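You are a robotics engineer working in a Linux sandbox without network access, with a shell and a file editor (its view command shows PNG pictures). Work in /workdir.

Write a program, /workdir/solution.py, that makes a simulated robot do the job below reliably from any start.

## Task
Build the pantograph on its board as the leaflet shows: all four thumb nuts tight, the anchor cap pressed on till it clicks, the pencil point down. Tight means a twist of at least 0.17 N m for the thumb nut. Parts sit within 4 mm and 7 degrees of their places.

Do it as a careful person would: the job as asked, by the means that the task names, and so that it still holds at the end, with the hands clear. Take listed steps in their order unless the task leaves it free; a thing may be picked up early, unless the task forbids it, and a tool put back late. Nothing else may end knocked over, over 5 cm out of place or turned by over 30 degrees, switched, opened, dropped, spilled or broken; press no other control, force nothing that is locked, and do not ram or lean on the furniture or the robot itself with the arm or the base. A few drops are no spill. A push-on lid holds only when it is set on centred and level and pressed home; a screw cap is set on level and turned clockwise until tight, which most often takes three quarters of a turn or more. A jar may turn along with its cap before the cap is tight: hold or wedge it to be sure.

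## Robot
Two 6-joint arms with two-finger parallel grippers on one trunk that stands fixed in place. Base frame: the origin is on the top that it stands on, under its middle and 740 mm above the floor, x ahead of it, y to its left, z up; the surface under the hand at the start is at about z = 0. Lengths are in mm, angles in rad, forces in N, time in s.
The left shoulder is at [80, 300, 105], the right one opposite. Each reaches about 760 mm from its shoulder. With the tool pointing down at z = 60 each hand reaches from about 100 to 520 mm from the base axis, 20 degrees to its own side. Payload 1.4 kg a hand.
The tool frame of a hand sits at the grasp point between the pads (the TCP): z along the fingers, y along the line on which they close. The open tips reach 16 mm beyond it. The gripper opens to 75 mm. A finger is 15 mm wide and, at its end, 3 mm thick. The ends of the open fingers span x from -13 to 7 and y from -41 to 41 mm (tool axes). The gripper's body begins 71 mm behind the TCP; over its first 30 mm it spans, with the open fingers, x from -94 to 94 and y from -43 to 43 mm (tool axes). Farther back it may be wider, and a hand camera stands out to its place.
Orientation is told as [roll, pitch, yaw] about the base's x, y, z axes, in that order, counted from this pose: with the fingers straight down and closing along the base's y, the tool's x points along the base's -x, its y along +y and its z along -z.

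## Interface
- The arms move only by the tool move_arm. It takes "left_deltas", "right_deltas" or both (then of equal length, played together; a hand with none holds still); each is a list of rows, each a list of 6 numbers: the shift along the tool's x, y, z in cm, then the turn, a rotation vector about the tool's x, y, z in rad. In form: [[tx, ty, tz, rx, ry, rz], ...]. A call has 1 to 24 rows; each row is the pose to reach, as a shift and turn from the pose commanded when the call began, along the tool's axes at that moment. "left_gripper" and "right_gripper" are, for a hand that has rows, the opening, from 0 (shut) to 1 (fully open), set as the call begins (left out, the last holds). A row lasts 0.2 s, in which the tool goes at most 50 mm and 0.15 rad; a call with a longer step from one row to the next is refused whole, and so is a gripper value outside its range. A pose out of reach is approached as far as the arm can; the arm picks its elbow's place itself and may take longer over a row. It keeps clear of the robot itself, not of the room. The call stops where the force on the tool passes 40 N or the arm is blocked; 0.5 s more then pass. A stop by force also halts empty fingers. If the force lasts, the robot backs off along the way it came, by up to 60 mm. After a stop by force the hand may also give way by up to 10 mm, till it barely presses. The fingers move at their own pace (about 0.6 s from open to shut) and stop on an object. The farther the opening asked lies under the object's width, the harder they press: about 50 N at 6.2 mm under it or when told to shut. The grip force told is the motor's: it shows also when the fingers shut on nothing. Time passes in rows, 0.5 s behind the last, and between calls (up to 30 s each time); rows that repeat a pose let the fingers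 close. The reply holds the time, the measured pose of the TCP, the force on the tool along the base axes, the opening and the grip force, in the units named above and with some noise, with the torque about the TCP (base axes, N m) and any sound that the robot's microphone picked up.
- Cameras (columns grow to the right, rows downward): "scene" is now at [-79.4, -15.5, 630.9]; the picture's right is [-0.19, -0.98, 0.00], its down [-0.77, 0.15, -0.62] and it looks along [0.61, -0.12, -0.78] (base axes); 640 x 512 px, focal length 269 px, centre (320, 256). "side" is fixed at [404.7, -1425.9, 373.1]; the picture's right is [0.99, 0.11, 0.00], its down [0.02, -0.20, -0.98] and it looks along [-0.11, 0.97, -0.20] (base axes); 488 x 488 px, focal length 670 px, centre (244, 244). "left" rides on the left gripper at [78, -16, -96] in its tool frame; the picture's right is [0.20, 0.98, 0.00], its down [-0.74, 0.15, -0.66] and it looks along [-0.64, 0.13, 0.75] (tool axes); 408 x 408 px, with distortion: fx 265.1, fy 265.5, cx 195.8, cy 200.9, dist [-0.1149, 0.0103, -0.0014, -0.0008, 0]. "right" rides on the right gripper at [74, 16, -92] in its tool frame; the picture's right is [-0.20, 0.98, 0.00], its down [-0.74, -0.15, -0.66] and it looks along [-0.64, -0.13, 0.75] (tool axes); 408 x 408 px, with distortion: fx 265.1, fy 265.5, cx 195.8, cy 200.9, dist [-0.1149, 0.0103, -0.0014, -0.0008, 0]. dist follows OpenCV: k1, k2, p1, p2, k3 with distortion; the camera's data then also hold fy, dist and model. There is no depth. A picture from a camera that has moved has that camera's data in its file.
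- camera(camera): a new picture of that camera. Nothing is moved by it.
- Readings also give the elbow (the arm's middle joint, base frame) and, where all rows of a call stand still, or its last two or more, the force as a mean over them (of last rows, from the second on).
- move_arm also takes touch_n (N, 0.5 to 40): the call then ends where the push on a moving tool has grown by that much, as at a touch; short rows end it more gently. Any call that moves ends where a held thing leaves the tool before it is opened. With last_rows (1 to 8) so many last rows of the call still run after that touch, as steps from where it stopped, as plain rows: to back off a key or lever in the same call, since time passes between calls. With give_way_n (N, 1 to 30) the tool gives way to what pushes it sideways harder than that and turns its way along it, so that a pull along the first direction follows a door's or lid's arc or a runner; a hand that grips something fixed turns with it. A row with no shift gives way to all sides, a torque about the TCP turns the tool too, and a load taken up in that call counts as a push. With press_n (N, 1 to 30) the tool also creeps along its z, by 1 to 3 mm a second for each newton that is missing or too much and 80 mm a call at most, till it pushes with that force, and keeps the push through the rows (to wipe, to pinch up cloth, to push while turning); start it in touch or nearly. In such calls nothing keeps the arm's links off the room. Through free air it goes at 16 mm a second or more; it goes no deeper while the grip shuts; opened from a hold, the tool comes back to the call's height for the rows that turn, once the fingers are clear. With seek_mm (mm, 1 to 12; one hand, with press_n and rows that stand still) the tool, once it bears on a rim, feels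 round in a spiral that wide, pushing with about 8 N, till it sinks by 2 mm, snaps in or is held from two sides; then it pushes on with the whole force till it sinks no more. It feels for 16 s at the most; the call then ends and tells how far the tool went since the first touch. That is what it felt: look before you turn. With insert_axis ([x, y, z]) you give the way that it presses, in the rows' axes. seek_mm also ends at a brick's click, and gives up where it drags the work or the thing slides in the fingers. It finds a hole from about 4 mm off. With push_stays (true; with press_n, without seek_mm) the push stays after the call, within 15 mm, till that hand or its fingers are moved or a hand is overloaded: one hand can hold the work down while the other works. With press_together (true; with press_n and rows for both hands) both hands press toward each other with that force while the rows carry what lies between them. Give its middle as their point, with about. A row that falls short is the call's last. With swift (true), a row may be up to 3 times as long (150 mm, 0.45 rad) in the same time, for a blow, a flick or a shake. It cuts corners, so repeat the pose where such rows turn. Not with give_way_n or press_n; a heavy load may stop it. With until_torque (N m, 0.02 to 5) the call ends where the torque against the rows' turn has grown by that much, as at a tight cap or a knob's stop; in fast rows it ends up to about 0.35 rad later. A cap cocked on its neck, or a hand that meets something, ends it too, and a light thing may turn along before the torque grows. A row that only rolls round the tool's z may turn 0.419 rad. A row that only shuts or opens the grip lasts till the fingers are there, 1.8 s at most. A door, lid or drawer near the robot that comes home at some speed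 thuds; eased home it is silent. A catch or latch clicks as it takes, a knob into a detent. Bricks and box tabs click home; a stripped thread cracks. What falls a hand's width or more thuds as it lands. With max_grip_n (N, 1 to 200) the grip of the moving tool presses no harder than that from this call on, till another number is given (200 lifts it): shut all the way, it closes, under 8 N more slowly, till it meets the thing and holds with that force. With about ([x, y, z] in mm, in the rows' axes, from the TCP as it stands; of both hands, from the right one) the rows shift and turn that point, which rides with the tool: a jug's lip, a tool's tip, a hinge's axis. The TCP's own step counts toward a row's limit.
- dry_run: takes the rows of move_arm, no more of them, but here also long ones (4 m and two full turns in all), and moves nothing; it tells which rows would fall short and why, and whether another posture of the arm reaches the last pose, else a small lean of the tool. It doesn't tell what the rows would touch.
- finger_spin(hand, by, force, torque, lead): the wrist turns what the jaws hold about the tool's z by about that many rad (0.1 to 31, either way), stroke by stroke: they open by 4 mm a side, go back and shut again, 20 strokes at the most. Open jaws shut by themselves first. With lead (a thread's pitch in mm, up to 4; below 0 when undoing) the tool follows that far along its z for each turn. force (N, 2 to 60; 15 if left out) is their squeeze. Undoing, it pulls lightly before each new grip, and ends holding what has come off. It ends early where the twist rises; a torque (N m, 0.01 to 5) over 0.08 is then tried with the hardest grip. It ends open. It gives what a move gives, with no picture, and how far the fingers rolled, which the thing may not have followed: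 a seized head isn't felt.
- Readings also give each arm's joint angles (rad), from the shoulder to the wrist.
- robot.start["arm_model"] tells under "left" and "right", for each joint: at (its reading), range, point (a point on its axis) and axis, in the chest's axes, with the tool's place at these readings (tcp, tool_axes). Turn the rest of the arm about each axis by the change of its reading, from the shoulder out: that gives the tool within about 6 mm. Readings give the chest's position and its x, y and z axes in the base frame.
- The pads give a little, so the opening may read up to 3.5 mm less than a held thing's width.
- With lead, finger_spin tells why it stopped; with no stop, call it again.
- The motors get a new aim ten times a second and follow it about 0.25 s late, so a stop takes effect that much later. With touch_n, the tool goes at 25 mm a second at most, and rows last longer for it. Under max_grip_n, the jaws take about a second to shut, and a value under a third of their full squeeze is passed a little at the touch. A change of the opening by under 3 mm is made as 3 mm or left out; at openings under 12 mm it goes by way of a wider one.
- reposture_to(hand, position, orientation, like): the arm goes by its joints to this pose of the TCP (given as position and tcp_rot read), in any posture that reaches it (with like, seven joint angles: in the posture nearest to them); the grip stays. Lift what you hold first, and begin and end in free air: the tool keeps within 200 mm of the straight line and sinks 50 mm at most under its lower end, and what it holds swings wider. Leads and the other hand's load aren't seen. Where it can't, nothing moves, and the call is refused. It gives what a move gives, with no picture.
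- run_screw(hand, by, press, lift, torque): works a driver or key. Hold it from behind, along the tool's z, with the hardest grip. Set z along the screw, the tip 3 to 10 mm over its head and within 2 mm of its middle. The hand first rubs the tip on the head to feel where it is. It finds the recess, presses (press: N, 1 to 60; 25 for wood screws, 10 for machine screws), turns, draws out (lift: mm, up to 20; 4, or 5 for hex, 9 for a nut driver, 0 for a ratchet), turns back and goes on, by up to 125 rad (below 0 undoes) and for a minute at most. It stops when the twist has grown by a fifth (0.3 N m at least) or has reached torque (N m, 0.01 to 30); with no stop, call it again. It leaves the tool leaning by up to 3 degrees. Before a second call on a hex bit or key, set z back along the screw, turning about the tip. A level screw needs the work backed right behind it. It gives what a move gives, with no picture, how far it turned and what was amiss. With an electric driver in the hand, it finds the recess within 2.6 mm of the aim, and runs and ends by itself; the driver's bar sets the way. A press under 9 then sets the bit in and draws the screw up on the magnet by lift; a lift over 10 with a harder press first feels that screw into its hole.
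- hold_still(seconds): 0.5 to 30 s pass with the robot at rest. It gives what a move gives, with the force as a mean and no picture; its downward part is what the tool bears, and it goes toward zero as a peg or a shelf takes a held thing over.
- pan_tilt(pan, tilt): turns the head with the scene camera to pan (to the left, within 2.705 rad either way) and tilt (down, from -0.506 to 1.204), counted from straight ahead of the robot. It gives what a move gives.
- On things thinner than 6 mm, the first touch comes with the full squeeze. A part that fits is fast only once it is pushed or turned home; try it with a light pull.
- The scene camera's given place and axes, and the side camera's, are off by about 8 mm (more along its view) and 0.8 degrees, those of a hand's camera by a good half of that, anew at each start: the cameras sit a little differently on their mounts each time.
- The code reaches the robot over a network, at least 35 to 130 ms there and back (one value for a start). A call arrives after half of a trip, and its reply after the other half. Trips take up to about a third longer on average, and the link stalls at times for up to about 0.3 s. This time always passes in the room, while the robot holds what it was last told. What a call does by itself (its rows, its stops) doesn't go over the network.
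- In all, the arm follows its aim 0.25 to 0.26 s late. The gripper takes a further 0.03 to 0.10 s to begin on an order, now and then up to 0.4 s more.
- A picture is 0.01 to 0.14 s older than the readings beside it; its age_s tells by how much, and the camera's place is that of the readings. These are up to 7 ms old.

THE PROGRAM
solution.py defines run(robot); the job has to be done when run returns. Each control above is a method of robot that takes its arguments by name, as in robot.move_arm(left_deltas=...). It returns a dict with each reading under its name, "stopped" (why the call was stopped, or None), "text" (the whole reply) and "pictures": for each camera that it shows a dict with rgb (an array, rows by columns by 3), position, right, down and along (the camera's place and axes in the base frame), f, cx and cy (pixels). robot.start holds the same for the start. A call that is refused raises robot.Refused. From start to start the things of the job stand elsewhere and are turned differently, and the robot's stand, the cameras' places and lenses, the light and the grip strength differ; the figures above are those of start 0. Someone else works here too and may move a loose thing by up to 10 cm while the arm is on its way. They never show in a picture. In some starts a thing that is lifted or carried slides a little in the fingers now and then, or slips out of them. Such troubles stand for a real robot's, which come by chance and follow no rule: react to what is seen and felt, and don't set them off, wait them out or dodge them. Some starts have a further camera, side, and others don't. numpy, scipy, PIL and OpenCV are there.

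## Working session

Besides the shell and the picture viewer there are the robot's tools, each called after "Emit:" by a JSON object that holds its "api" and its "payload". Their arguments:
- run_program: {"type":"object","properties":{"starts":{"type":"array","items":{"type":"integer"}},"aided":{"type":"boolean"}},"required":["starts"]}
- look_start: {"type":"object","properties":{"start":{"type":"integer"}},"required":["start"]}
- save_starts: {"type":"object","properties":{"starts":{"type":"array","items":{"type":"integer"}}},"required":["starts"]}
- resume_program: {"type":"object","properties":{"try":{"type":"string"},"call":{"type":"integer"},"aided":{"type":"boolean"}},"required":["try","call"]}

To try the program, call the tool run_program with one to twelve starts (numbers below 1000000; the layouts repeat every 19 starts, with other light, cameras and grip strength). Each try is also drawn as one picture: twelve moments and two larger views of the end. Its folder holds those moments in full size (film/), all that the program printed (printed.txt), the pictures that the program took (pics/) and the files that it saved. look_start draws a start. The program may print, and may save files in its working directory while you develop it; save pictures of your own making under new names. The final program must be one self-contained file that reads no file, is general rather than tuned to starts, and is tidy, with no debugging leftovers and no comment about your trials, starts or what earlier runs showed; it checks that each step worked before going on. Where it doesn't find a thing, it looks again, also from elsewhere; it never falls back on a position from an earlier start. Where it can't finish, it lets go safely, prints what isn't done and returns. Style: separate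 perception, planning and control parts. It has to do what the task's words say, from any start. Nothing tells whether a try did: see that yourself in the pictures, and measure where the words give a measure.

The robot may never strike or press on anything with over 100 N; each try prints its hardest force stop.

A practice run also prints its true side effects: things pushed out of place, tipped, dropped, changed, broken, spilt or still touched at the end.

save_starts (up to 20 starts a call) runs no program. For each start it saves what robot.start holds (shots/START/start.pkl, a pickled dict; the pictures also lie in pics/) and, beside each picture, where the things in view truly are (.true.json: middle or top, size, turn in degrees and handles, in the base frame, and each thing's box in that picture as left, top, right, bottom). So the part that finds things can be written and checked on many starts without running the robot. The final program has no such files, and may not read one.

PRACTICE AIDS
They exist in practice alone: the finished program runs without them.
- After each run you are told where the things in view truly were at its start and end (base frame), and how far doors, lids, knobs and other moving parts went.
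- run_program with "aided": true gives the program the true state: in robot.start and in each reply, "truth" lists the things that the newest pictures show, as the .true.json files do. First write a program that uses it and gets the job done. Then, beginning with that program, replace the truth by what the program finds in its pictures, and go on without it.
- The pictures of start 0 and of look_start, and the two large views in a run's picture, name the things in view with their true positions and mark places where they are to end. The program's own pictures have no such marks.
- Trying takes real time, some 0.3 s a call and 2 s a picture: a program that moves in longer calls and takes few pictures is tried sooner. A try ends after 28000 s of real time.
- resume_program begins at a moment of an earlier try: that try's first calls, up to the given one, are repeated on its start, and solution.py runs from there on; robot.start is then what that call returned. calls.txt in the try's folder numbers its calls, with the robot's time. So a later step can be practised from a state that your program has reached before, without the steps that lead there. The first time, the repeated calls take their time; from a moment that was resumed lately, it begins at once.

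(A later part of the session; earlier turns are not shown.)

```bash
cd /workdir; cat src/i_skills.py
```

```text
# ======================================================================================================
# Control: getting about, and finding a part with the hands' cameras
# ======================================================================================================

PARKED = np.array([1.65, 0.25, -0.1, -0.15, 0, 0])
OVER_ALL = 130.0
SEARCH_PLACES = [np.array([x, y, 10.0]) for y in (0, -170, 170, -340, 340, -510, 510) for x in (200, 370)]


def travel(hand, goal, width=None, lowest=0.0):
    """Takes the hand to a pose in free air."""
    up, across, down = route(hand, goal, hand.width if width is None else width, lowest)
    hand.parked = False
    if np.abs(up[-1] - hand.joints).max() > 0.02:
        hand.follow(hand.pace(up, STEADY * 1.5))
    legs = [hand.pace(across, FAST)]
    if np.abs(down[-1] - down[0]).max() > 0.02:
        legs.append(hand.pace(down, STEADY * 1.5, down[0]))
    hand.follow(np.vstack(legs), width)


def park(hand):
    """Raises the hand and swings it out to its own side."""
    if not hand.parked:
        travel(hand, forward(hand.name, PARKED * [SIDE[hand.name], 1, 1, 1, 1, 1])[0], lowest=OVER_ALL)
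        hand.parked = True


def go(hand, goal, width=None):
    """Travels, with the other hand out of the way."""
    park(hand.other)
    travel(hand, goal, width)


def overview(bench):
    """Surveys the table with both arms out of the picture, and from other sides if anything is missing."""
    for hand in bench.hands:
        park(hand)
    bench.astray = False
    for pan in (0.0, -0.4, 0.4):
        bench.survey(pan)
        if all(body.known for body in bench.boards + bench.parts):
            return
    if not all(board.known for board in bench.boards):
        raise Setback('the boards are not found')


def view_twice(bench, place, distance, hands=None):
    """Takes a hand to two viewpoints of a place, and yields it at each."""
    hand, poses = viewpoints(bench, place, distance, hands or bench.hands)
    for pose in poses:
        go(hand, pose, OPEN_WIDTH)
        yield hand


def inspect(bench, part, place, leads=2):
    """Looks at a place from two sides and finds out how the part lies there; False if it is not there. If it is sighted
    farther off, or only from the second side, that lead is followed."""
    bench.forget(part)
    guesses = None
    for second, hand in enumerate(view_twice(bench, place, 95 if part.kind.is_bar else 70)):
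        bench.look(hand)
        if guesses is None:
            sighting = bench.sight(part, place)
            if sighting is None:
                continue
            if second or apart(place_of(sighting), place) > (45 if leads else 70):
                return leads > 0 and inspect(bench, part, place_of(sighting), leads - 1)
            guesses = bench.guesses(part, sighting)
        guesses = bench.weed(guesses, 12)
        log_guesses(bench, guesses)  # DEV
    if guesses and guesses[0].score > 0.55 and not guesses[0].ends.all():
        end = carry(bench.pose(guesses[0].near) @ guesses[0].pose, end_patches(part)[np.abs(guesses[0].ends).argmin(), 0])
        for hand in view_twice(bench, end, 95):
            bench.look(hand)
            guesses = bench.weed(guesses, 12)
            log_guesses(bench, guesses)  # DEV
            if not guesses or guesses[0].ends.all():
                break
    if not guesses or guesses[0].score < 0.55:
        bench.forget(part)
        return False
    bench.adopt(guesses[0])
    say('ADOPTED', part.name, truth_of(bench, part))  # DEV
    bench.find_parts(part)
    return True


def locate(bench, part):
    """Makes sure of how the part lies. Where it is not, looks for it from the head, and then all over the table."""
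    last = bench.middle(part) if part.known else bench.home(part)
    if part.known and inspect(bench, part, last):
        return
    overview(bench)
    places = sorted(SEARCH_PLACES, key=lambda place: min(apart(place, last) + 50, apart(place, bench.home(part))))
    for place in ([bench.middle(part)] if part.known else []) + places:
        try:
            if inspect(bench, part, place):
                return
        except Setback:
            bench.forget(part)
    raise Setback(f'the {part.name} is not found')


# ======================================================================================================
# Control: taking parts and setting them down
# ======================================================================================================

LOOSE = np.array([1.0, 1.0, 1.2, 0.02, 0.02, 0.03])
ROUGH = np.array([2.5, 2.5, 3.0, 0.04, 0.04, 0.06])


def close_on(hand, kind):
    hand.set_width(0)
    hand.set_width(0)
    say('gripped', hand.width, hand.squeeze)  # DEV
    if not holds(hand, kind):
        hand.set_width(kind.width + PLAY_TO_GRIP)
        raise Setback('the grip has missed')


def holds(hand, kind):
    return max(kind.width - 4.5, 1.5) < hand.width < kind.width + 2


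def take(bench, part, transfer, wary):
    """Grips a part and lifts it. Unless wary, the hand goes on even if its camera cannot make the part out."""
    hand, grip, kind = transfer.hand, transfer.grip, part.kind
    bench.world.restate(part, inverse(bench.pose(part)) @ transfer.source)
    go(hand, bench.pose(part) @ grip @ shift(0, 0, -50), kind.width + PLAY_TO_GRIP)
    bench.look(hand)
    expected = bench.middle(part)
    fit = bench.measure(part, sliding(bench.pose(part), 4, 0.05))
    for back, speed, tolerance in ((22, STEADY, ROUGH), (0, SLOW, LOOSE)):
        say('drift %.1f' % apart(bench.middle(part), expected))  # DEV
        if apart(bench.middle(part), expected) > 8 or (wary and not fit.good and not bench.shows(part)):
            raise Setback(f'the {part.name} is no longer where it was')
        hand.glide(bench.pose(part) @ grip @ shift(0, 0, -back), speed)
        fit = bench.look(hand, part, sliding(bench.pose(part), 2, 0.03))
        hand.trim(bench.pose(part) @ grip @ shift(0, 0, -back), Z * 10, tolerance)
    bench.look(hand, part)
    say('before grip', truth_of(bench, part))  # DEV
    close_on(hand, kind)
    hand.clicked = hand.other.clicked = False
    bench.gripped(hand, part, grip)
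    hand.glide(shift(0, 0, lift_for(part)) @ hand.tool, SLOW)
    check_grip(bench, hand)


def check_grip(bench, hand):
    """Measures how the part sits in the jaws, where it may have slid down or swung."""
    part = hand.held
    if not holds(hand, part.kind):
        raise Setback(f'the {part.name} has slipped out')
    axes, slide = adjoint(inverse(part.pose) @ shift(0, 0, 10)), np.r_[hand.tool[2, :3] * [4, 0, 4], 0, 0, 0]
    bench.world.doubt(part, axes @ spread(0.4, 0.1, 0.4, 0.003, 0.01, 0.003) @ axes.T)
    bench.world.doubt(part, spread(0, 0, 0, 0, 0, 0.05 * part.kind.is_pivot))
    before = part.pose  # DEV
    bench.look(hand, part, axes @ (spread(0.8, 0.2, 0.8, 0.01, 0.12, 0.01) + np.outer(slide, slide)) @ axes.T)
    say('grip check', twist_of(inverse(before) @ part.pose) * [1, 1, 1, 1e3, 1e3, 1e3], truth_of(bench, part))  # DEV


def let_go(bench, hand, back=30):
    part = hand.held
    hand.relax()
    hand.set_width(part.kind.width + PLAY_TO_GRIP)
    bench.world.hand_over(part, None)
    hand.held = None
    hand.glide(hand.tool @ shift(0, 0, -back), STEADY)


def set_down(bench, hand, target):
    """Lays the held part on the table."""
    part = hand.held
    travel(hand, shift(0, 0, 25) @ target @ inverse(part.pose))
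    check_grip(bench, hand)
    goal = shift(0, 0, 4) @ target @ inverse(part.pose)
    hand.glide(goal)
    hand.trim(goal, Z * 10, ROUGH)
    hand.sink(carry(bench.pose(part), part.kind.skin)[:, 2].min() + 1, place_of(part.pose))
    say('set down', truth_of(bench, part))  # DEV
    let_go(bench, hand)


def push_clear(bench, part, tried, noise):
    """Shoves a part to a freer place, and notes that among the places tried."""
    hand, width, start, way = plan_push(bench, part, tried, noise)
    tried.append(bench.middle(part) + way)
    pose, near = bench.pose(part), bench.board_near(bench.middle(part))
    legs = np.linspace(0, 1, int(np.linalg.norm(way) / 35) + 2)
    tools = [start @ shift(0, 0, -26)] + [shift(*step) @ start for step in np.outer(legs, way)]
    goals = [inverse(bench.pose(near)) @ tool for tool in tools]
    go(hand, start @ shift(0, 0, -50), width)
    bench.forget(part)
    for goal in goals:
        bench.look(hand)
        hand.glide(bench.pose(near) @ goal)
        hand.trim(bench.pose(near) @ goal, Z * 10, ROUGH * 0.7, tries=3)
    hand.glide(shift(*(Z * 35 - 8 * unit(way))) @ hand.tool, STEADY)
    bench.lay(part, shift(*way) @ pose, sliding(pose, 10, 0.3))


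# ======================================================================================================
# Control: fitting parts in
# ======================================================================================================

HOVER = 7.0
# Where a part does not go in, it is tried a little to each side, or turned if it is a pivot.
ASIDE = [shift(x, y) for x, y in ((0, 0), (0, 0), (0.8, 0), (-0.8, 0), (0, 0.8), (0, -0.8))]
ASKEW = [turn(Z * angle * DEG) for angle in (0, 0, 12, -12, 24, -24)]


def facing(part, pose, target):
    """The target, turned about its axis to the one of the part's equal poses that is nearest to this pose."""
    relative = inverse(target) @ pose
    yaw = np.arctan2(relative[1, 0] - relative[0, 1], relative[0, 0] + relative[1, 1])
    return target @ turn(Z * (yaw - wrap(yaw, 2 * np.pi / part.kind.turns) if part.kind.turns else yaw))


def offset_from(bench, part, seat):
    """The twist from the seat to the part."""
    return twist_of(inverse(facing(part, bench.pose(part), seat.pose(bench))) @ bench.pose(part))


def tool_for(bench, part, seat, height):
    """The tool's pose with which the held part is at a height over its seat."""
    return shift(0, 0, height) @ facing(part, bench.pose(part), seat.pose(bench)) @ inverse(part.pose)


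def offset_seen(bench, hand, seat):
    """The held part's offset after a look. Only a bar is long enough to be measured well so near to its seat."""
    bench.look(hand, hand.held if hand.held.kind.is_bar else None)
    say('offset', offset_from(bench, hand.held, seat) * [1, 1, 1, 1e3, 1e3, 1e3], truth_of(bench, hand.held))  # DEV
    return offset_from(bench, hand.held, seat)


def caught(bench, part):
    """Whether the part is a nut that has come down on a stud, or the cap after its click. If it were lifted, it would
    take the work along."""
    if part.name == 'anchor cap':
        return any(hand.clicked for hand in bench.hands)
    tips = [carry(bench.pose(pivot), Z * PIVOT_HEIGHT) for pivot in bench.seated if pivot.kind.is_pivot]
    place = place_of(bench.pose(part))
    return part.name == 'thumb nut' and any(apart(place, tip) < 3.5 and place[2] < tip[2] for tip in tips)


def sits_in(bench, part, seat):
    offset = offset_from(bench, part, seat)
    return np.linalg.norm(offset[:2]) < 3 and offset[2] < seat.rest + 2.5 and np.linalg.norm(offset[3:]) < 0.25


def line_up(bench, hand, seat):
    """Jogs the held part till a sink of a few millimetres will take it into its seat's mouth; gives that gap."""
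    part = hand.held
    for attempt in range(12):
        height = offset_seen(bench, hand, seat)[2]
        if height < seat.entry + 0.5 and not caught(bench, part):
            hand.glide(shift(0, 0, seat.entry + HOVER - height) @ hand.tool)
        for jog in range(3):
            if caught(bench, part):
                return 0.0
            goal, point = tool_for(bench, part, seat, seat.entry), place_of(part.pose)
            gap = offset_from(bench, part, seat)[2] - seat.entry
            error, rates = hand.error_at(goal, point, hand.sunk(gap, point))
            error[2] = np.clip(gap, HOVER - 2.5, HOVER + 1.5) - gap
            say('line up', error * [1, 1, 1, 1e3, 1e3, 1e3])  # DEV
            if not hand.correct(error, rates, seat.tolerance * (1 + 0.05 * attempt)):
                if not jog:
                    return gap
                break
            if np.all(np.abs(error) < 3 * seat.tolerance):
                break
    raise Setback(f'the {part.name} could not be lined up')


def lower_in(bench, hand, seat, gap):
    """Lowers the lined-up part as far as it goes without force; tells whether that is as far as it should."""
    part, point = hand.held, place_of(hand.held.pose)
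    if seat.entry > 12:
        hand.sink(gap + 5, point)
        offset_seen(bench, hand, seat)
        for height in np.linspace(seat.entry - 5, 2, int(seat.entry / 12) + 1)[1:]:
            hand.glide(tool_for(bench, part, seat, height), 12)
            if offset_seen(bench, hand, seat)[2] > height + 5:
                return False
    for push in (1.5, 3.5):
        hand.sink(offset_from(bench, part, seat)[2] - max(seat.rest - 2, 0), point, push)
        say('sunk', push)  # DEV
        if offset_seen(bench, hand, seat)[2] < seat.rest + 2.5:
            break
    return sits_in(bench, part, seat) or caught(bench, part)


def insert(bench, hand, seat, target):
    """Brings the held part into its seat, still held."""
    part = hand.held
    height = max(seat.entry + 22, 42 * part.kind.is_pivot)
    if caught(bench, part):
        return
    travel(hand, shift(0, 0, height) @ target @ inverse(part.pose))
    try:
        for seat.trial in ASKEW if part.kind.is_pivot else ASIDE:
            check_grip(bench, hand)
            hand.glide(tool_for(bench, part, seat, seat.entry + HOVER))
            if lower_in(bench, hand, seat, line_up(bench, hand, seat)):
                return
            tell('NOT IN', part.name)  # DEV
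            bench.unsettle(bench.board, 1, 0.005)
            hand.glide(shift(0, 0, height - offset_from(bench, part, seat)[2]) @ hand.tool)
    finally:
        seat.trial = np.eye(4)
    raise Setback(f'the {part.name} does not go in')


def build_in(bench, part, seat):
    """From now on the part counts as one with the board. A nut is still up on its thread."""
    pose = shift(0, 0, seat.rest * (part.name == 'thumb nut')) @ facing(part, bench.pose(part), seat.pose(bench))
    bench.world.put(part, bench.board, inverse(bench.pose(bench.board)) @ pose, seat.play)
    bench.seated.append(part)
    seat.part, seat.confirmed = part, True


def leave_seated(bench, hand, seat):
    """Lets go of the part, and looks whether it sits where it belongs."""
    part = hand.held
    let_go(bench, hand)
    build_in(bench, part, seat)
    seat.confirmed = False
    bench.unsettle(bench.board, 1, 0.005)
    seat.confirmed = bench.look(hand, part).good
    say('SEATED', part.name, offset_from(bench, part, seat) * [1, 1, 1, 1e3, 1e3, 1e3], truth_of(bench, part))  # DEV


def confirm(bench, seat):
    """Looks at a seat from other sides; a part that is not seen in it counts as loose again."""
    part = seat.part
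    if not any(bench.look(hand, part).good for hand in view_twice(bench, bench.middle(part), 70)):
        bench.seated.remove(part)
        seat.part = None
        raise Setback(f'the {part.name} is not in its place')
    seat.confirmed = True


# ======================================================================================================
# Control: screwing the nuts down
# ======================================================================================================

# In N m. The first two count beyond the joints' friction; the proofs, one for each try, are readings with it.
SNUG_TORQUE, TIGHT_TORQUE = 0.1, 0.22
PROOF_TORQUES = (0.34, 0.33, 0.31)
REGRIP = np.array([0.6, 0.6, 1.0, 0.015, 0.015, 0.1])
TURNING_WIDTH = 2 * NUT_RADIUS + 18


def twist(hand, centre, angle, step, torque):
    """Turns what the hand grips clockwise round an upright axis; True if that has ended at the torque."""
    path = hand.screw(centre, angle, step)
    if len(path) < 2:
        raise Setback('the hand cannot turn the nut')
    aims = hand.leading(path + np.eye(6)[1] * 0.006)
    before = hand.tool  # DEV
    stopped = hand.send(aims + aims[-1:], until_torque=torque)
    say('twist %.0f of %.0f' % (-twist_of(hand.tool @ inverse(before))[5] / DEG % 360, angle / DEG), step, stopped, 'T', hand.reply[hand.name + '_torque'], 'F', hand.reply[hand.name + '_contact_force'], hand.width)  # DEV
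    return stopped


def withstands(hand, centre, torque):
    """Leans on a tightened nut degree by degree; True once it holds the torque, False if the fingers slip first."""
    path, readings = hand.screw(centre, 20 * DEG, 1 * DEG), []
    for aim in hand.leading(path)[2:-1] if len(path) > 4 else []:
        hand.send([aim] * 3)
        readings.append(hand.reply[hand.name + '_torque'][2])
        say('proof', hand.reply[hand.name + '_torque'], 'lag %.0f turned %.1f' % ((hand.aim - hand.joints)[5] * 1e3, (path[0] - hand.joints)[5] / DEG))  # DEV
        if readings[-1] > torque or readings[-1] < max(readings) - 0.09:
            break
    return max(readings, default=0) > torque


def swing_back(hand, centre, start):
    """Takes the open hand back round the nut to the start of a stroke, raised so that it keeps off the bars."""
    angle, raised = twist_of(start @ inverse(hand.tool) @ turn(-Z * 1.5))[5] + 1.5, shift(0, 0, 7) @ start
    arc = [hand.nearest(about(centre, turn(Z * (turned - angle))) @ raised) for turned in np.r_[0, eased(angle, 0.3)]]
    hand.follow(np.vstack([hand.pace(arc[:1], STEADY)[:-1], arc[1:-1], hand.pace([arc[-1], hand.nearest(start)], SLOW, arc[-2])]))


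def tighten(bench, seat):
    """Screws a nut down stroke by stroke. Once it is snug, a slow stroke brings it to the torque."""
    nut, stops = seat.part, 0
    hand, start, angle = plan_stroke(bench, nut, shift(*place_of(bench.pose(nut))))
    grip = shift(*-place_of(bench.pose(nut))) @ start

    def stance(back=0):
        return shift(*place_of(bench.pose(nut))) @ grip @ shift(0, 0, -back)

    say('STROKE', hand.name, angle / DEG, hand.model.joints_to_read(start))  # DEV
    go(hand, stance(22), TURNING_WIDTH)
    bench.look(hand, nut)
    hand.trim(stance(22), Z * 10, ROUGH)
    hand.glide(stance())
    for _ in range(int(9 * 2 * np.pi / angle) + 4):
        seen = bench.look(hand, nut).good
        hand.trim(stance(), Z * 10, REGRIP)
        close_on(hand, nut.kind)
        stopped = twist(hand, bench.middle(nut), angle, *((0.035, TIGHT_TORQUE) if stops else (0.14, SNUG_TORQUE)))
        tight = stops and stopped and withstands(hand, bench.middle(nut), min(PROOF_TORQUES[:stops]))
        stops = stops + 1 if stopped else 0
        hand.relax(TURNING_WIDTH, rows=2)
        bench.world.doubt(nut, spread(0.4, 0.4, 0.7, 0.005, 0.005, 0))
        bench.unsettle(bench.board, 0.7, 0.005)
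        seen |= bench.look(hand, nut).good
        say('nut', offset_from(bench, nut, seat) * [1, 1, 1, 1e3, 1e3, 1e3], truth_of(bench, nut))  # DEV
        if tight or not seen:
            hand.glide(hand.tool @ shift(0, 0, -30), STEADY)
            if not tight:
                confirm(bench, seat)
            break
        swing_back(hand, bench.middle(nut), stance())
    if not tight or offset_from(bench, nut, seat)[2] > 3:
        raise Setback('a thumb nut is not tight')
```

```bash
cd /workdir; cat src/j_job.py; cat src/c_world.py
```

```text
# ======================================================================================================
# The job: the leaflet's steps in their order
# ======================================================================================================

LOWER_LEVEL, UPPER_LEVEL = SEAT, SEAT + BAR_THICKNESS
STUD_TOP = POCKET_FLOOR + PIVOT_HEIGHT
ATTEMPTS = 7
MISHAPS = (Setback, ArithmeticError, LookupError, ValueError)


class Seat:
    """Where a part belongs on the board, and the part once it is there. mouth is the height at which it begins to go
    in, and rest how far over its place it may stop while it is held. tolerance tells how well it has to be
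    lined up and play how loosely it sits. guide is another seat with a point of its part, which this one follows."""

    def __init__(self, name, label, place, mouth, tolerance, play, rest=0.0, guide=None):
        self.name, self.label, self.place, self.entry = name, label, place, mouth - place[2, 3]
        self.tolerance, self.play, self.rest, self.guide = np.array(tolerance), spread(*play), rest, guide
        self.part, self.transfer, self.pushes, self.trial = None, None, [], np.eye(4)
        self.confirmed = self.done = False

    def pose(self, bench):
        pose = bench.pose(bench.board) @ self.place
        if self.guide:
            seat, point = self.guide
            pose[:2, 3] = carry(bench.pose(seat.part), point)[:2]
        return pose @ self.trial


def leaflet_steps():
    def bar(name, first, second, level):
        (x, y), (dx, dy) = np.add(SITES[first], SITES[second]) / 2, np.subtract(SITES[second], SITES[first])
        return Seat(name, f'the {name} from the {first} to the {second} place', shift(x, y, level) @ turn(Z * np.arctan2(dy, dx)),
                    STUD_TOP, (0.4, 0.4, 1.5, 0.012, 0.012, 0.005), (0.6, 0.6, 0.3, 0.01, 0.005, 0.006))

    pivots = {site: Seat('tracer pivot' if site == 'tracer' else 'black pivot', f'the pivot in the {site} pocket',
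                         shift(*SITES[site], POCKET_FLOOR), BOARD_TOP,
                         (0.35, 0.35, 1.5, 0.02, 0.02, 0.015), (0.4, 0.4, 0.2, 0.012, 0.012, 0.03), 2) for site in JOINT_SITES}
    bars = [bar('plain long bar', 'anchor', 'top', LOWER_LEVEL), bar('short bar', 'tracer', 'right', LOWER_LEVEL),
            bar('socket bar', 'top', 'pencil', UPPER_LEVEL), bar('short bar', 'left', 'tracer', UPPER_LEVEL)]
    exact = (0.35, 0.35, 1.5, 0.015, 0.015, 0.2)
    nuts = [Seat('thumb nut', f'the thumb nut on the {site} pivot', shift(*SITES[site], UPPER_LEVEL + BAR_THICKNESS), STUD_TOP,
                 exact, (0.6, 0.6, 1, 0.02, 0.02, 0), 6, (pivots[site], Z * PIVOT_HEIGHT)) for site in JOINT_SITES]
    cap = Seat('anchor cap', 'the anchor cap', shift(*SITES['anchor'], UPPER_LEVEL), ANCHOR_TOP, exact,
               (0.4, 0.4, 0.5, 0.02, 0.02, 0), 4)
    pencil = Seat('pencil', 'the pencil in its socket', shift(*SITES['pencil'], BOARD_TOP), UPPER_LEVEL + 22,
                  (0.6, 0.6, 1.5, 0.015, 0.015, 0.2), (2, 2, 1.5, 0.05, 0.05, 0), 2, (bars[2], X * BAR_PITCH))
    return [*pivots.values(), *bars, *nuts, cap, pencil]


def prepare(bench, attempt):
    """Finds the things, and lets each hand learn its arm's errors over the board nearest to it."""
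    for hand in bench.hands:
        if not hand.parked:
            hand.glide(shift(0, 0, max(150 - hand.tool[2, 3], 0)) @ hand.tool, STEADY)
    overview(bench)
    for hand in bench.hands:
        board = bench.board_near(arm_base(hand.name) + 250 * X)
        for _ in view_twice(bench, place_of(board.pose) + Z * PINE_TOP, 115 + 10 * attempt, [hand]):
            bench.look(hand)
            bench.find_parts()


def fetch(bench, seat, attempt):
    """Takes a part for the seat. It is pushed clear first where it cannot be taken as it lies, and set down on the way
    where it has to change hands or be turned over. One that is found in the seat stays there."""
    parts = sorted((part for part in bench.loose() if part.name == seat.name), key=functools.partial(hardship, bench))
    part = parts[attempt // 2 % len(parts)]
    for _ in range(9):
        locate(bench, part)
        if sits_in(bench, part, seat) and (part.name != 'anchor cap' or caught(bench, part)):
            return build_in(bench, part, seat)
        transfer = plan_transfer(bench, part, seat, min(attempt, 4))
        if transfer is None:
            push_clear(bench, part, seat.pushes, 1 + attempt)
            continue
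        seat.transfer = transfer
        take(bench, part, transfer, attempt < 4)
        if transfer.final:
            return
        set_down(bench, transfer.hand, transfer.target)
        checkpoint(bench)  # DEV
    raise Setback(f'the {part.name} could not be brought to its place')


def fit_in(bench, seat, attempt):
    """Puts a part in its seat. A nut is given its first turn and the cap is pressed home before they are let go."""
    if seat.transfer and seat.transfer.hand.held and not seat.transfer.final:
        set_down(bench, seat.transfer.hand, seat.transfer.target)
    if not any(hand.held for hand in bench.hands):
        fetch(bench, seat, attempt)
    if seat.part:
        return
    hand, part = seat.transfer.hand, seat.transfer.hand.held
    insert(bench, hand, seat, seat.transfer.target)
    if seat.name == 'thumb nut':
        with contextlib.suppress(Setback):
            twist(hand, bench.middle(part), sweep_of(bench, hand), 0.14, SNUG_TORQUE)
    if seat.name == 'anchor cap' and not hand.press(place_of(part.pose), np.arange(6, 47, 5)):
        raise Setback('the anchor cap has not clicked')
    leave_seated(bench, hand, seat)
    checkpoint(bench)  # DEV


def carry_out(bench, seat, attempt):
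    if seat.part is None:
        fit_in(bench, seat, attempt)
    if not seat.confirmed:
        confirm(bench, seat)
    if seat.name == 'thumb nut':
        tighten(bench, seat)
    seat.done = True
    tell('DONE', seat.label[4:], attempt)  # DEV


def free_hand(bench, hand, anyhow):
    """Gets a hand clear after a setback. What it holds is set down if it will stay as it is set, or anyhow."""
    part = hand.held
    if part and not holds(hand, part.kind):
        hand.held = None
        bench.forget(part)
    if hand.held and caught(bench, part):
        if anyhow:
            let_go(bench, hand)
    elif hand.held:
        hand.glide(shift(0, 0, 30) @ hand.tool)
        stop = plan_stop(bench, hand, anyhow)
        if stop is not None:
            set_down(bench, hand, stop)
    elif not hand.parked:
        hand.relax(hand.width + PLAY_TO_GRIP if hand.squeeze > 5 else None, rows=2)
        hand.glide(hand.tool @ shift(0, 0, -30), STEADY)


def persist(bench, step):
    """Tries a step again and again, with the hands freed in between; the step is told how many attempts have failed."""
    for attempt in range(ATTEMPTS):
        try:
            if bench.astray:
                overview(bench)
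            return step(attempt)
        except MISHAPS as mishap:
            log_mishap(mishap)  # DEV
            if attempt == ATTEMPTS - 1:
                raise
            for hand in bench.hands:
                with contextlib.suppress(*MISHAPS):
                    free_hand(bench, hand, False)


def work(bench, steps):
    for seat in steps:
        if not seat.done:
            persist(bench, functools.partial(carry_out, bench, seat))
            checkpoint(bench)  # DEV


def withdraw(bench):
    """Lets go of whatever is held, and takes both hands away from the work."""
    for hand in bench.hands:
        for _ in range(3):
            with contextlib.suppress(*MISHAPS):
                if hand.held or hand.squeeze > 5:
                    free_hand(bench, hand, True)
                if not hand.held:
                    park(hand)


def review(bench, steps):
    """Takes a last look from the head; a step whose part is missing from its place is not done after all."""
    with contextlib.suppress(*MISHAPS):
        bench.survey()
        for seat in steps:
            say('review', seat.label, seat.done and likeness(bench.view, Colours(bench.view).unexplained(seat.part), seat.part, bench.view.pose_of(seat.part)))  # DEV
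            seat.done = seat.done and (seat.part.kind.is_pivot or bench.shows(seat.part, 0.0))


def run(robot):
    robot = Counting(robot)  # DEV
    bench, steps = Bench(robot), leaflet_steps()
    bench.steps = steps  # DEV
    try:
        persist(bench, functools.partial(prepare, bench))
        checkpoint(bench)  # DEV
        work(bench, steps)
    except MISHAPS as mishap:
        print(f'Stopped: {mishap}.')
    withdraw(bench)
    review(bench, steps)
    checkpoint(bench)  # DEV
    for seat in steps:
        if not seat.done:
            print(f'Not done: {seat.label}.')


# ======================================================================================================
# The estimate: where everything is, and how each arm errs, in one Kalman filter
# ======================================================================================================

class Body:
    """A rigid thing. Its pose is counted from its parent: another body, an arm's model or None for the base frame."""

    def __init__(self, name, solids, parent=None, pose=None, slot=None):
        self.name, self.solids, self.parent, self.pose, self.slot = name, solids, parent, pose, slot

    @property
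    def known(self):
        return self.pose is not None

    @property
    def kind(self):
        return KINDS[self.name]

    def rides_on(self, other):
        return self.parent is other or (isinstance(self.parent, Body) and self.parent.rides_on(other))


class ArmModel:
    """The true joint angles are the read ones plus an offset, a sag under the arm's weight, a play and a slack
    that is new with every move. The arm's foot is a little off, too."""
    SAG_JOINTS = (1, 2, 3, 4)
    MASSES = {1: 1.2, 2: 1.0, 3: 0.45, 5: 0.8}
    PLAY = np.array([3.5, 1.6, 1.0, 1.2, 2.1, 1.5]) * MRAD
    MEAN = np.r_[np.array([0, 5, 0, 0, 0, 0, 0.8, 0.6, 11, 8]) * MRAD, -PLAY, np.zeros(6), 0, 0, -1.8, 0, -13 * MRAD, 0]
    SIGMA = np.r_[np.array([22, 14, 20, 30, 22, 35, 1, 3, 6, 4] + [0.6] * 6 + [0.9] * 6) * MRAD, 1.2, 1.8, 1.5, 4 * MRAD, 4 * MRAD, 0]
    SLACK, JOINT_TERMS, FOOT = slice(16, 22), slice(0, 22), slice(22, 28)

    def __init__(self, hand, slot, joints):
        self.hand, self.slot, self.joints = hand, slot, joints
        self.errors, self.play = self.MEAN.copy(), np.zeros(6)
        self.last = None, None

    def gravity(self, joints):
        """The torque of the arm's own weight on each joint, in N m."""
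        screws, poses, torque = forward(self.hand, joints)[1], list(links(self.hand, joints)), np.zeros(6)
        for index, mass in self.MASSES.items():
            x, y, _ = carry(poses[index], np.array(LINKS[index]) * 0.5)
            torque[:index + 1] += mass * 9.81e-3 * np.array([0, 0, -1, -y, x, 0]) @ screws[:, :index + 1]
        return torque

    def terms(self, joints, play):
        return np.c_[np.eye(6), np.diag(self.gravity(joints))[:, self.SAG_JOINTS], np.diag(play), np.eye(6)]

    def true_joints(self, joints):
        return joints + self.terms(joints, self.play) @ self.errors[self.JOINT_TERMS]

    def foot(self):
        base = shift(*arm_base(self.hand))
        return base @ pose_of(self.errors[self.FOOT]) @ inverse(base)

    def tool(self, joints=None):
        """Where the tool truly is when the motors read these angles, or their present ones."""
        joints = self.joints if joints is None else joints
        key = joints.tobytes(), self.play.tobytes(), self.errors.tobytes()
        if key != self.last[0]:
            self.last = key, self.foot() @ forward(self.hand, self.true_joints(joints))[0]
        return self.last[1]

    def sensitivity(self):
        screws = adjoint(self.foot()) @ forward(self.hand, self.true_joints(self.joints))[1]
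        return np.c_[screws @ self.terms(self.joints, self.play), adjoint(shift(*arm_base(self.hand)))]

    def joints_to_read(self, tool):
        """What the motors read when the tool truly stands at this pose."""
        true = joints = joints_for(self.hand, inverse(self.foot()) @ tool)
        for _ in range(2):
            joints = joints + true - self.true_joints(joints)
        return joints

    def joints_roughly(self, tools):
        """The same for many poses at once, with the errors of a usual posture."""
        usual = np.array([0, 0.5, 0.2, -0.7, 0, 0])
        return joints_for(self.hand, inverse(self.foot()) @ tools) + usual - self.true_joints(usual)


class World:
    def __init__(self):
        self.covariance = np.zeros((0, 0))
        self.bodies, self.arms = [], {}

    def reserve(self, covariance):
        start, size = len(self.covariance), len(covariance)
        self.covariance = np.pad(self.covariance, (0, size))
        self.covariance[start:, start:] = covariance
        return slice(start, start + size)

    def add_arm(self, hand, joints):
        self.arms[hand] = ArmModel(hand, self.reserve(np.diag(ArmModel.SIGMA ** 2)), joints)
        return self.arms[hand]

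    def add(self, name, solids, parent=None, pose=None, covariance=np.zeros((6, 6))):
        self.bodies.append(Body(name, solids, parent, pose, self.reserve(covariance)))
        return self.bodies[-1]

    def pose(self, body):
        if body is None:
            return np.eye(4)
        return body.tool() if isinstance(body, ArmModel) else self.pose(body.parent) @ body.pose

    def sensitivity(self, body):
        """How the filter's state moves the body, as a twist in the base frame."""
        if body is None:
            return np.zeros((6, len(self.covariance)))
        if isinstance(body, ArmModel):
            matrix = self.sensitivity(None)
            matrix[:, body.slot] = body.sensitivity()
            return matrix
        matrix = self.sensitivity(body.parent)
        matrix[:, body.slot] += adjoint(self.pose(body))
        return matrix

    def between(self, reference, body):
        """The body's pose from the reference, and how the state moves it along the body's own axes."""
        pose = self.pose(body)
        return (inverse(self.pose(reference)) @ pose,
                adjoint(inverse(pose)) @ (self.sensitivity(body) - self.sensitivity(reference)))

    def put(self, body, parent, pose, covariance):
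        """Starts a body's estimate afresh."""
        body.parent, body.pose = parent, pose
        self.covariance[body.slot, :] = self.covariance[:, body.slot] = 0
        self.covariance[body.slot, body.slot] = covariance

    def hand_over(self, body, parent):
        """From now on the body moves with this parent."""
        body.pose, matrix = self.between(parent, body)
        body.parent = parent
        self.covariance[body.slot, :] = matrix @ self.covariance
        self.covariance[:, body.slot] = self.covariance @ matrix.T

    def restate(self, body, change):
        """Takes other axes for a body that looks the same in them."""
        matrix = adjoint(inverse(change))
        body.pose = body.pose @ change
        self.covariance[body.slot, :] = matrix @ self.covariance[body.slot, :]
        self.covariance[:, body.slot] = self.covariance[:, body.slot] @ matrix.T

    def doubt(self, body, covariance):
        self.covariance[body.slot, body.slot] += covariance

    def arm_moved(self, hand, joints):
        arm = self.arms[hand]
        step = joints - arm.joints
        arm.joints, arm.play = joints, np.clip(arm.play + step / arm.PLAY, -1, 1)
        keep = np.exp(-np.abs(step).sum() - np.minimum(0.04 + np.abs(step) / 0.01, 0.25))
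        index = np.arange(arm.slot.start, arm.slot.stop)[arm.SLACK]
        arm.errors[arm.SLACK] *= keep
        self.covariance[index, :] *= keep[:, None]
        self.covariance[:, index] *= keep
        self.covariance[index, index] += (1 - keep ** 2) * arm.SIGMA[arm.SLACK] ** 2

    def fuse(self, reference, body, seen, information, floor):
        """Takes in a measured pose of the body from the reference; information may lack some directions."""
        step = np.zeros(len(self.covariance))
        for _ in range(3):
            expected, matrix = self.between(reference, body)
            cross = self.covariance @ matrix.T
            gain = cross @ np.linalg.solve(np.eye(6) + information @ (matrix @ cross + floor), information)
            change = gain @ (twist_of(inverse(expected) @ seen) + matrix @ step) - step
            self.nudge(change)
            step += change
            if np.abs(matrix @ change)[3:].max() < 0.01:
                break
        self.covariance -= gain @ cross.T
        self.covariance = (self.covariance + self.covariance.T) / 2

    def nudge(self, change):
        for arm in self.arms.values():
            arm.errors += change[arm.slot]
        for body in self.bodies:
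            if body.known and change[body.slot].any():
                body.pose = body.pose @ pose_of(change[body.slot])
```

```bash
cd /workdir; cat src/f_bench.py; cat build.sh res.sh exp/res.py; cat dev/y6.py
```

```text
# ======================================================================================================
# Perception: keeping track of the things on the table
# ======================================================================================================

PART_NAMES = ('pencil', 'socket bar', 'plain long bar', *['short bar'] * 2, 'tracer pivot', *['black pivot'] * 3,
              *['thumb nut'] * 4, 'anchor cap')
FACING_ROBOT = np.arange(-130, -49, 4) * DEG


class Bench:
    """The robot's two hands and all that it knows of the table. seated holds the parts that are built in, and
    astray tells that a board is no longer where it is thought to be."""

    def __init__(self, robot):
        self.robot, self.world = robot, World()
        add = self.world.add
        self.hands = [Hand(robot, self.world, name) for name in HANDS]
        for hand, other in zip(self.hands, self.hands[::-1]):
            hand.other = other
        self.head = add('head', [], None, np.eye(4))
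        self.head_camera = add('camera', [], self.head, np.eye(4), spread(6, 6, 11, 0.01, 0.01, 0.01))
        self.stand, self.leaflet = add('stand', stand_solids(), None, np.eye(4)), add('leaflet', leaflet_solids())
        self.board = add('pantograph board', board_solids())
        self.rack, self.tray = add('bar board', rack_solids()), add('pivot board', tray_solids())
        self.boards = [self.board, self.rack, self.tray]
        self.parts = [add(name, KINDS[name].solids) for name in PART_NAMES]
        self.seated, self.astray, self.view = [], False, None

    def pose(self, body):
        return self.world.pose(body)

    def middle(self, part):
        return carry(self.pose(part), part.kind.middle)

    def loose(self):
        return [part for part in self.parts if part not in self.seated and all(part is not hand.held for hand in self.hands)]

    def board_near(self, place):
        return min(self.boards, key=lambda board: apart(place_of(board.pose), place))

    def forget(self, body):
        self.world.put(body, None, None, np.zeros((6, 6)))

    def unsettle(self, body, distance, angle):
        self.world.doubt(body, sliding(self.pose(body), distance, angle))

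    def lay(self, part, pose, covariance):
        """Starts the estimate of a loose part, counted from the board that it lies on, if any."""
        under = [board for board in self.boards
                 if (np.abs(place_of(inverse(self.pose(board)) @ pose)) < board.solids[0].vertices.max(0))[:2].all()]
        parent = under[0] if under else None
        self.world.put(part, parent, inverse(self.pose(parent)) @ pose, covariance)

    def gripped(self, hand, part, grip):
        """The part is now between the jaws, which have centred it and laid their faces against it."""
        world = self.world
        world.hand_over(part, hand.model)
        hand.held = part
        say('in hand', twist_of(part.pose @ grip) * [1, 1, 1, 1e3, 1e3, 1e3])  # DEV
        axes = adjoint(grip @ shift(0, 0, 8))
        world.doubt(part, axes @ spread(0.4, 2, 0.3, 0.04, 0.01, 0.04) @ axes.T)
        world.doubt(part, spread(0, 0, 0, 0, 0, 0.2 * part.kind.is_pivot))
        trust = np.diag([0, 1 / 0.2 ** 2, 0, 1 / 0.006 ** 2, 0, part.kind.is_bar / 0.006 ** 2])
        back = np.linalg.inv(axes)
        world.fuse(hand.model, part, inverse(grip), back.T @ trust @ back, np.zeros((6, 6)))

    # Measuring things that are about where they are thought to be

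    def fit(self, body, extra=0.0, whole=False):
        """Fits a body to the newest view; extra is more doubt about its pose."""
        pose, matrix = self.world.between(self.view.camera, body)
        covariance = matrix @ self.world.covariance @ matrix.T + extra
        fit = track(self.view, body, pose, covariance, whole)
        log_fit(self.view, body, pose, covariance, fit)  # DEV
        return fit

    def measure(self, body, extra=None, least=0.0):
        """Takes a good fit into the estimate. Where the body is not where it should be, tries with extra doubt."""
        fit, camera = self.fit(body), self.view.camera
        if extra is not None and fit.expected > 12 and fit.quality < 0.7:
            first, second = self.fit(body, whole=True), self.fit(body, extra, whole=True)
            gain, rise = second.quality - first.quality, (self.pose(camera) @ (second.pose - first.pose))[2, 3]
            fair = gain > 0.2 and second.quality > 0.72 and rise < 2
            if second.good and second.support > first.support + 6 and (fair or gain > 0.45):
                say('MOVED', body.name, twist_of(inverse(first.pose) @ second.pose) * [1, 1, 1, 1e3, 1e3, 1e3])  # DEV
                self.world.doubt(body, extra)
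                floor = spread(*[0.5] * 3, *[0.003] * 3) + self.depth_doubt(body, second.pose)
                self.world.fuse(camera, body, second.seen, second.information, floor)
                fit = self.fit(body)
        if fit.good and fit.quality > least:
            floor = spread(*[0.05] * 3, *[2e-4] * 3) if body in self.boards else spread(*[0.2] * 3, *[0.005] * 3)
            self.world.fuse(camera, body, fit.seen, fit.information, floor + self.depth_doubt(body, fit.pose))
        return fit

    def depth_doubt(self, body, pose):
        """A part's size in the picture tells little of its distance, as glare and shade shift its edges by a pixel."""
        ray = place_of(inverse(pose)) - body.solids[0].middle
        error = np.r_[ray * np.linalg.norm(ray) / (self.view.focal[0] * body.solids[0].radius), 0, 0, 0]
        return np.outer(error, error) * (body.name in KINDS)

    def look(self, hand, part=None, extra=None):
        """Takes a picture with the hand's camera, measures the boards and what is built, and gives the part's fit."""
        reply = self.robot.camera(camera=hand.name)
        hand.listen(reply)
        view = self.view = View(self.world, hand.camera, reply['pictures'][hand.name])
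        if hand.held is None and hand.width > 12 and hand.finger_looks < 6:
            hand.finger_looks += 1
            for finger in hand.fingers:
                self.measure(finger)
            view.mask_fingers()

        def distance(body):
            return np.linalg.norm(place_of(view.pose_of(body)))

        for board in sorted(self.boards, key=distance):
            if distance(board) < 420:
                self.follow_board(board)
        for other in self.seated:
            if other is not part and distance(other) < 240:
                self.measure(other)
        fit = part and self.measure(part, extra)
        log_look(self, hand)  # DEV
        return fit

    def follow_board(self, board):
        for distance, angle in ((6, 0.04), (20, 0.08)):
            fit = self.measure(board, sliding(self.pose(board), distance, angle))
            if fit.expected < 50 or fit.quality > 0.25:
                return
        if not self.astray:
            self.astray = True
            raise Setback(f'the {board.name} is no longer where it was')

    # Finding things

    def survey(self, pan=0.0):
        """Takes a picture from the head, and finds in it the boards and parts that are not where they were."""
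        self.robot.pan_tilt(pan=pan, tilt=1.0)
        picture = self.robot.camera(camera='scene')['pictures']['scene']
        self.head.pose = camera_pose(picture)
        self.view = View(self.world, self.head_camera, picture)
        self.find_boards()
        if all(board.known for board in self.boards):
            self.find_parts()
        log_look(self, None)  # DEV

    def find_boards(self):
        view, lost = self.view, [board for board in self.boards if not (board.known and self.measure(board).good)]
        if not lost:
            return
        colours = Colours(view)

        def matches(board, woods, top, count):
            found = sightings(view, colours.evidence(*woods), board.solids[0].vertices, top, FACING_ROBOT, 6, count)
            return [pose @ shift(0, 0, -top) for score, pose in found if score > 0.25]

        walnut, pine = matches(self.board, ['walnut'], BOARD_TOP, 1), matches(self.rack, ['pine', 'beech'], PINE_TOP, 2)
        if self.rack.known:
            pine.sort(key=lambda pose: apart(place_of(pose), place_of(self.rack.pose)))
        else:
            beech, back = colours.evidence('beech'), inverse(self.pose(view.camera))
            pine.sort(key=lambda pose: -beech[view.silhouette([(self.rack.solids[0], back @ pose)], 0)].mean())
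        for board, pose in [*zip([self.board], walnut), *zip([self.rack, self.tray], pine if len(pine) == 2 else [])]:
            if board in lost:
                self.world.put(board, None, pose, sliding(pose, 7, 0.04))
                self.measure(board)
        if self.board.known and not self.leaflet.known:
            pose = self.board.pose @ shift(25, 160, 0)
            self.world.put(self.leaflet, None, pose, spread(40, 22, 0.1, 1e-3, 1e-3, 0.06))
            fit = max((self.fit(self.leaflet) for _ in range(4)), key=lambda fit: fit.support)
            self.leaflet.pose = self.pose(view.camera) @ fit.pose if fit.quality > 0.3 else pose

    def find_parts(self, but=None):
        """Forgets the loose parts that the newest view does not show in their places, and seeks those that are lost."""
        colours, loose = Colours(self.view), [part for part in self.loose() if part is not but]
        terrain = Terrain(self.world, loose)
        for part in loose:
            if part.known and plausibility(self.view, colours.unexplained(part), part, self.view.pose_of(part)) < 0.1:
                self.forget(part)
        for part in loose:
            if not part.known:
                self.find(part, colours.unexplained(part), terrain)

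    def find(self, part, evidence, terrain):
        """Lays a part where it best fits the newest view, lying in its usual way; a place far from its board counts less."""
        def score(pose):
            return plausibility(self.view, evidence, part, inverse(self.pose(self.view.camera)) @ pose)

        poses = [pose for _, sighting in part_sightings(self.view, evidence, part, 3)
                 for pose, _ in self.ways_to_lie(terrain, part, sighting, 2 if part.name == 'socket bar' else 1)]
        ways = [(np.nan_to_num(score(pose)) * np.interp(apart(place_of(pose), self.home(part)), (350, 600), (1, 0.15)), pose)
                for pose in poses]
        ways += [(max(0.3, 3 * np.nan_to_num(score(pose), nan=1)), pose) for pose in self.in_tube(part)]
        best, pose = max(ways, key=lambda way: way[0], default=(0, None))
        say('found', part.name, '%.2f' % best, pose is not None and (place_of(pose), tilt_of(pose) / DEG))  # DEV
        if best > 0.15:
            self.lay(part, pose, sliding(pose, 4, 0.05))

    def home(self, part):
        return place_of((self.rack if part.kind.is_bar else self.tray).pose)

    def shows(self, part, least=0.2):
        """Whether the newest view has the part's colours where the part should be, or cannot tell."""
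        return not likeness(self.view, Colours(self.view).unexplained(part), part, self.view.pose_of(part)) < least

    def in_tube(self, part):
        return [self.pose(self.tray) @ shift(*TUBE_SITE, TUBE_FLOOR)] if part.name == 'pencil' else []

    def ways_to_lie(self, terrain, part, sighting, most=None):
        eye = place_of(self.pose(self.view.camera))
        return [(pose, steady) for attitude, steady in attitudes(part.kind, yaw_of(sighting))[:most]
                for pose in resting_poses(terrain, part.kind, eye, sighting, attitude)]

    def sight(self, part, place):
        """Where the newest view shows something like the part, as near to a place as may be."""
        found = part_sightings(self.view, Colours(self.view).unexplained(part), part, 4)
        return max(found, key=lambda pair: pair[0] - apart(place_of(pair[1]), place) / 80, default=(0, None))[1]

    def guesses(self, part, sighting):
        """The ways that the part may lie at a sighting."""
        near = self.board_near(place_of(sighting))
        ways = self.ways_to_lie(Terrain(self.world, self.loose()), part, sighting)
        ways += [(pose, False) for pose in self.in_tube(part) if apart(place_of(pose), place_of(sighting)) < 70]
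        self.lay(part, sighting, sliding(sighting, 4, 0.05))
        return [Guess(self.world, part, near, pose, steady) for pose, steady in ways]

    def weed(self, guesses, count):
        """Tests guesses against the newest view and keeps the best."""
        evidence = Colours(self.view).unexplained(guesses[0].part) if guesses else None
        return sorted((guess for guess in guesses if guess.test(self.view, evidence)), key=lambda guess: -guess.score)[:count]

    def adopt(self, guess):
        """Takes a guess for the truth; another part that was thought to be there is not."""
        part, pose = guess.part, self.pose(guess.near) @ guess.settled()
        self.lay(part, pose, guess.doubt(pose))
        self.measure(part, least=0.7)
        for other in self.loose():
            if other is not part and other.known and apart(self.middle(other), self.middle(part)) < 17:
                self.forget(other)
#!/bin/bash
# build.sh [experiment file] : development build with logging; build.sh final : the tidy program
cd /workdir
if [ "$1" = final ]; then cat src/[a-y]_*.py | grep -v '# DEV$' > solution.py
else cat src/[a-y]_*.py dev/hooks.py $1 > solution.py; fi
python -c "import ast;ast.parse(open('/workdir/solution.py').read())" && wc -l solution.py
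#!/bin/bash
# res.sh RUN_S CALL [steps end] : build a program that resumes from a checkpoint
cd /workdir
cat > exp/res.py <<X
def run(robot):
    robot = Counting(robot)
    bench = restore(robot, '/workdir/runs/${1/_/_start}/state$2.pkl')
    try:
        work(bench, bench.steps[:${3:-99}])
    except Setback as s:
        tell('STOP', s)
    checkpoint(bench)
X
./build.sh exp/res.py
def run(robot):
    robot = Counting(robot)
    bench = restore(robot, '/workdir/runs/039_start73/state225.pkl')
    try:
        work(bench, bench.steps[:8])
    except Setback as s:
        tell('STOP', s)
    checkpoint(bench)
exec(open('insp.py').read())
import re
def say(*a): print('    ',re.sub(r'\s+',' ',' '.join(map(str,a))))
for run in sys.argv[1:]:
    run=run.replace('_','_start');L=looks(run);states=sorted(int(re.search(r'state(\d+)',f)[1]) for f in glob.glob(f'/workdir/runs/{run}/state*.pkl'))
    I={calls[-1]:(n,calls) for n,calls,_ in inspections(run,['thumb nut','anchor cap'])}
    for line in open(f'/workdir/runs/{run}/log.txt'):
        if 'PUSH' not in line: continue
        c=int(line.split()[1][1:]);b=load_state(f'/workdir/runs/{run}/state{max(s for s in states if s<c)}.pkl')
        if c not in I: continue
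        R,p,G=replay(run,*I[c],L);l=L[c]
        for body,(n,q,par) in zip(b.world.bodies,l['bodies']):
            if n in KINDS or 'board' in n: body.parent=None;body.pose=q
            if n in KINDS: body.solids=KINDS[n].solids
        part=b.world.bodies[R.world.bodies.index(p)];part.pose=R.pose(G[0].near)@G[0].settled()
        print(run,re.sub(r'\s+',' ',line).strip()[:170],'tilt %.0f'%(tilt_of(part.pose)/DEG),'axis',part.pose[:3,2],flush=True)
        try: plan_push(b,part,[],1)
        except Setback as e: print(e)
```

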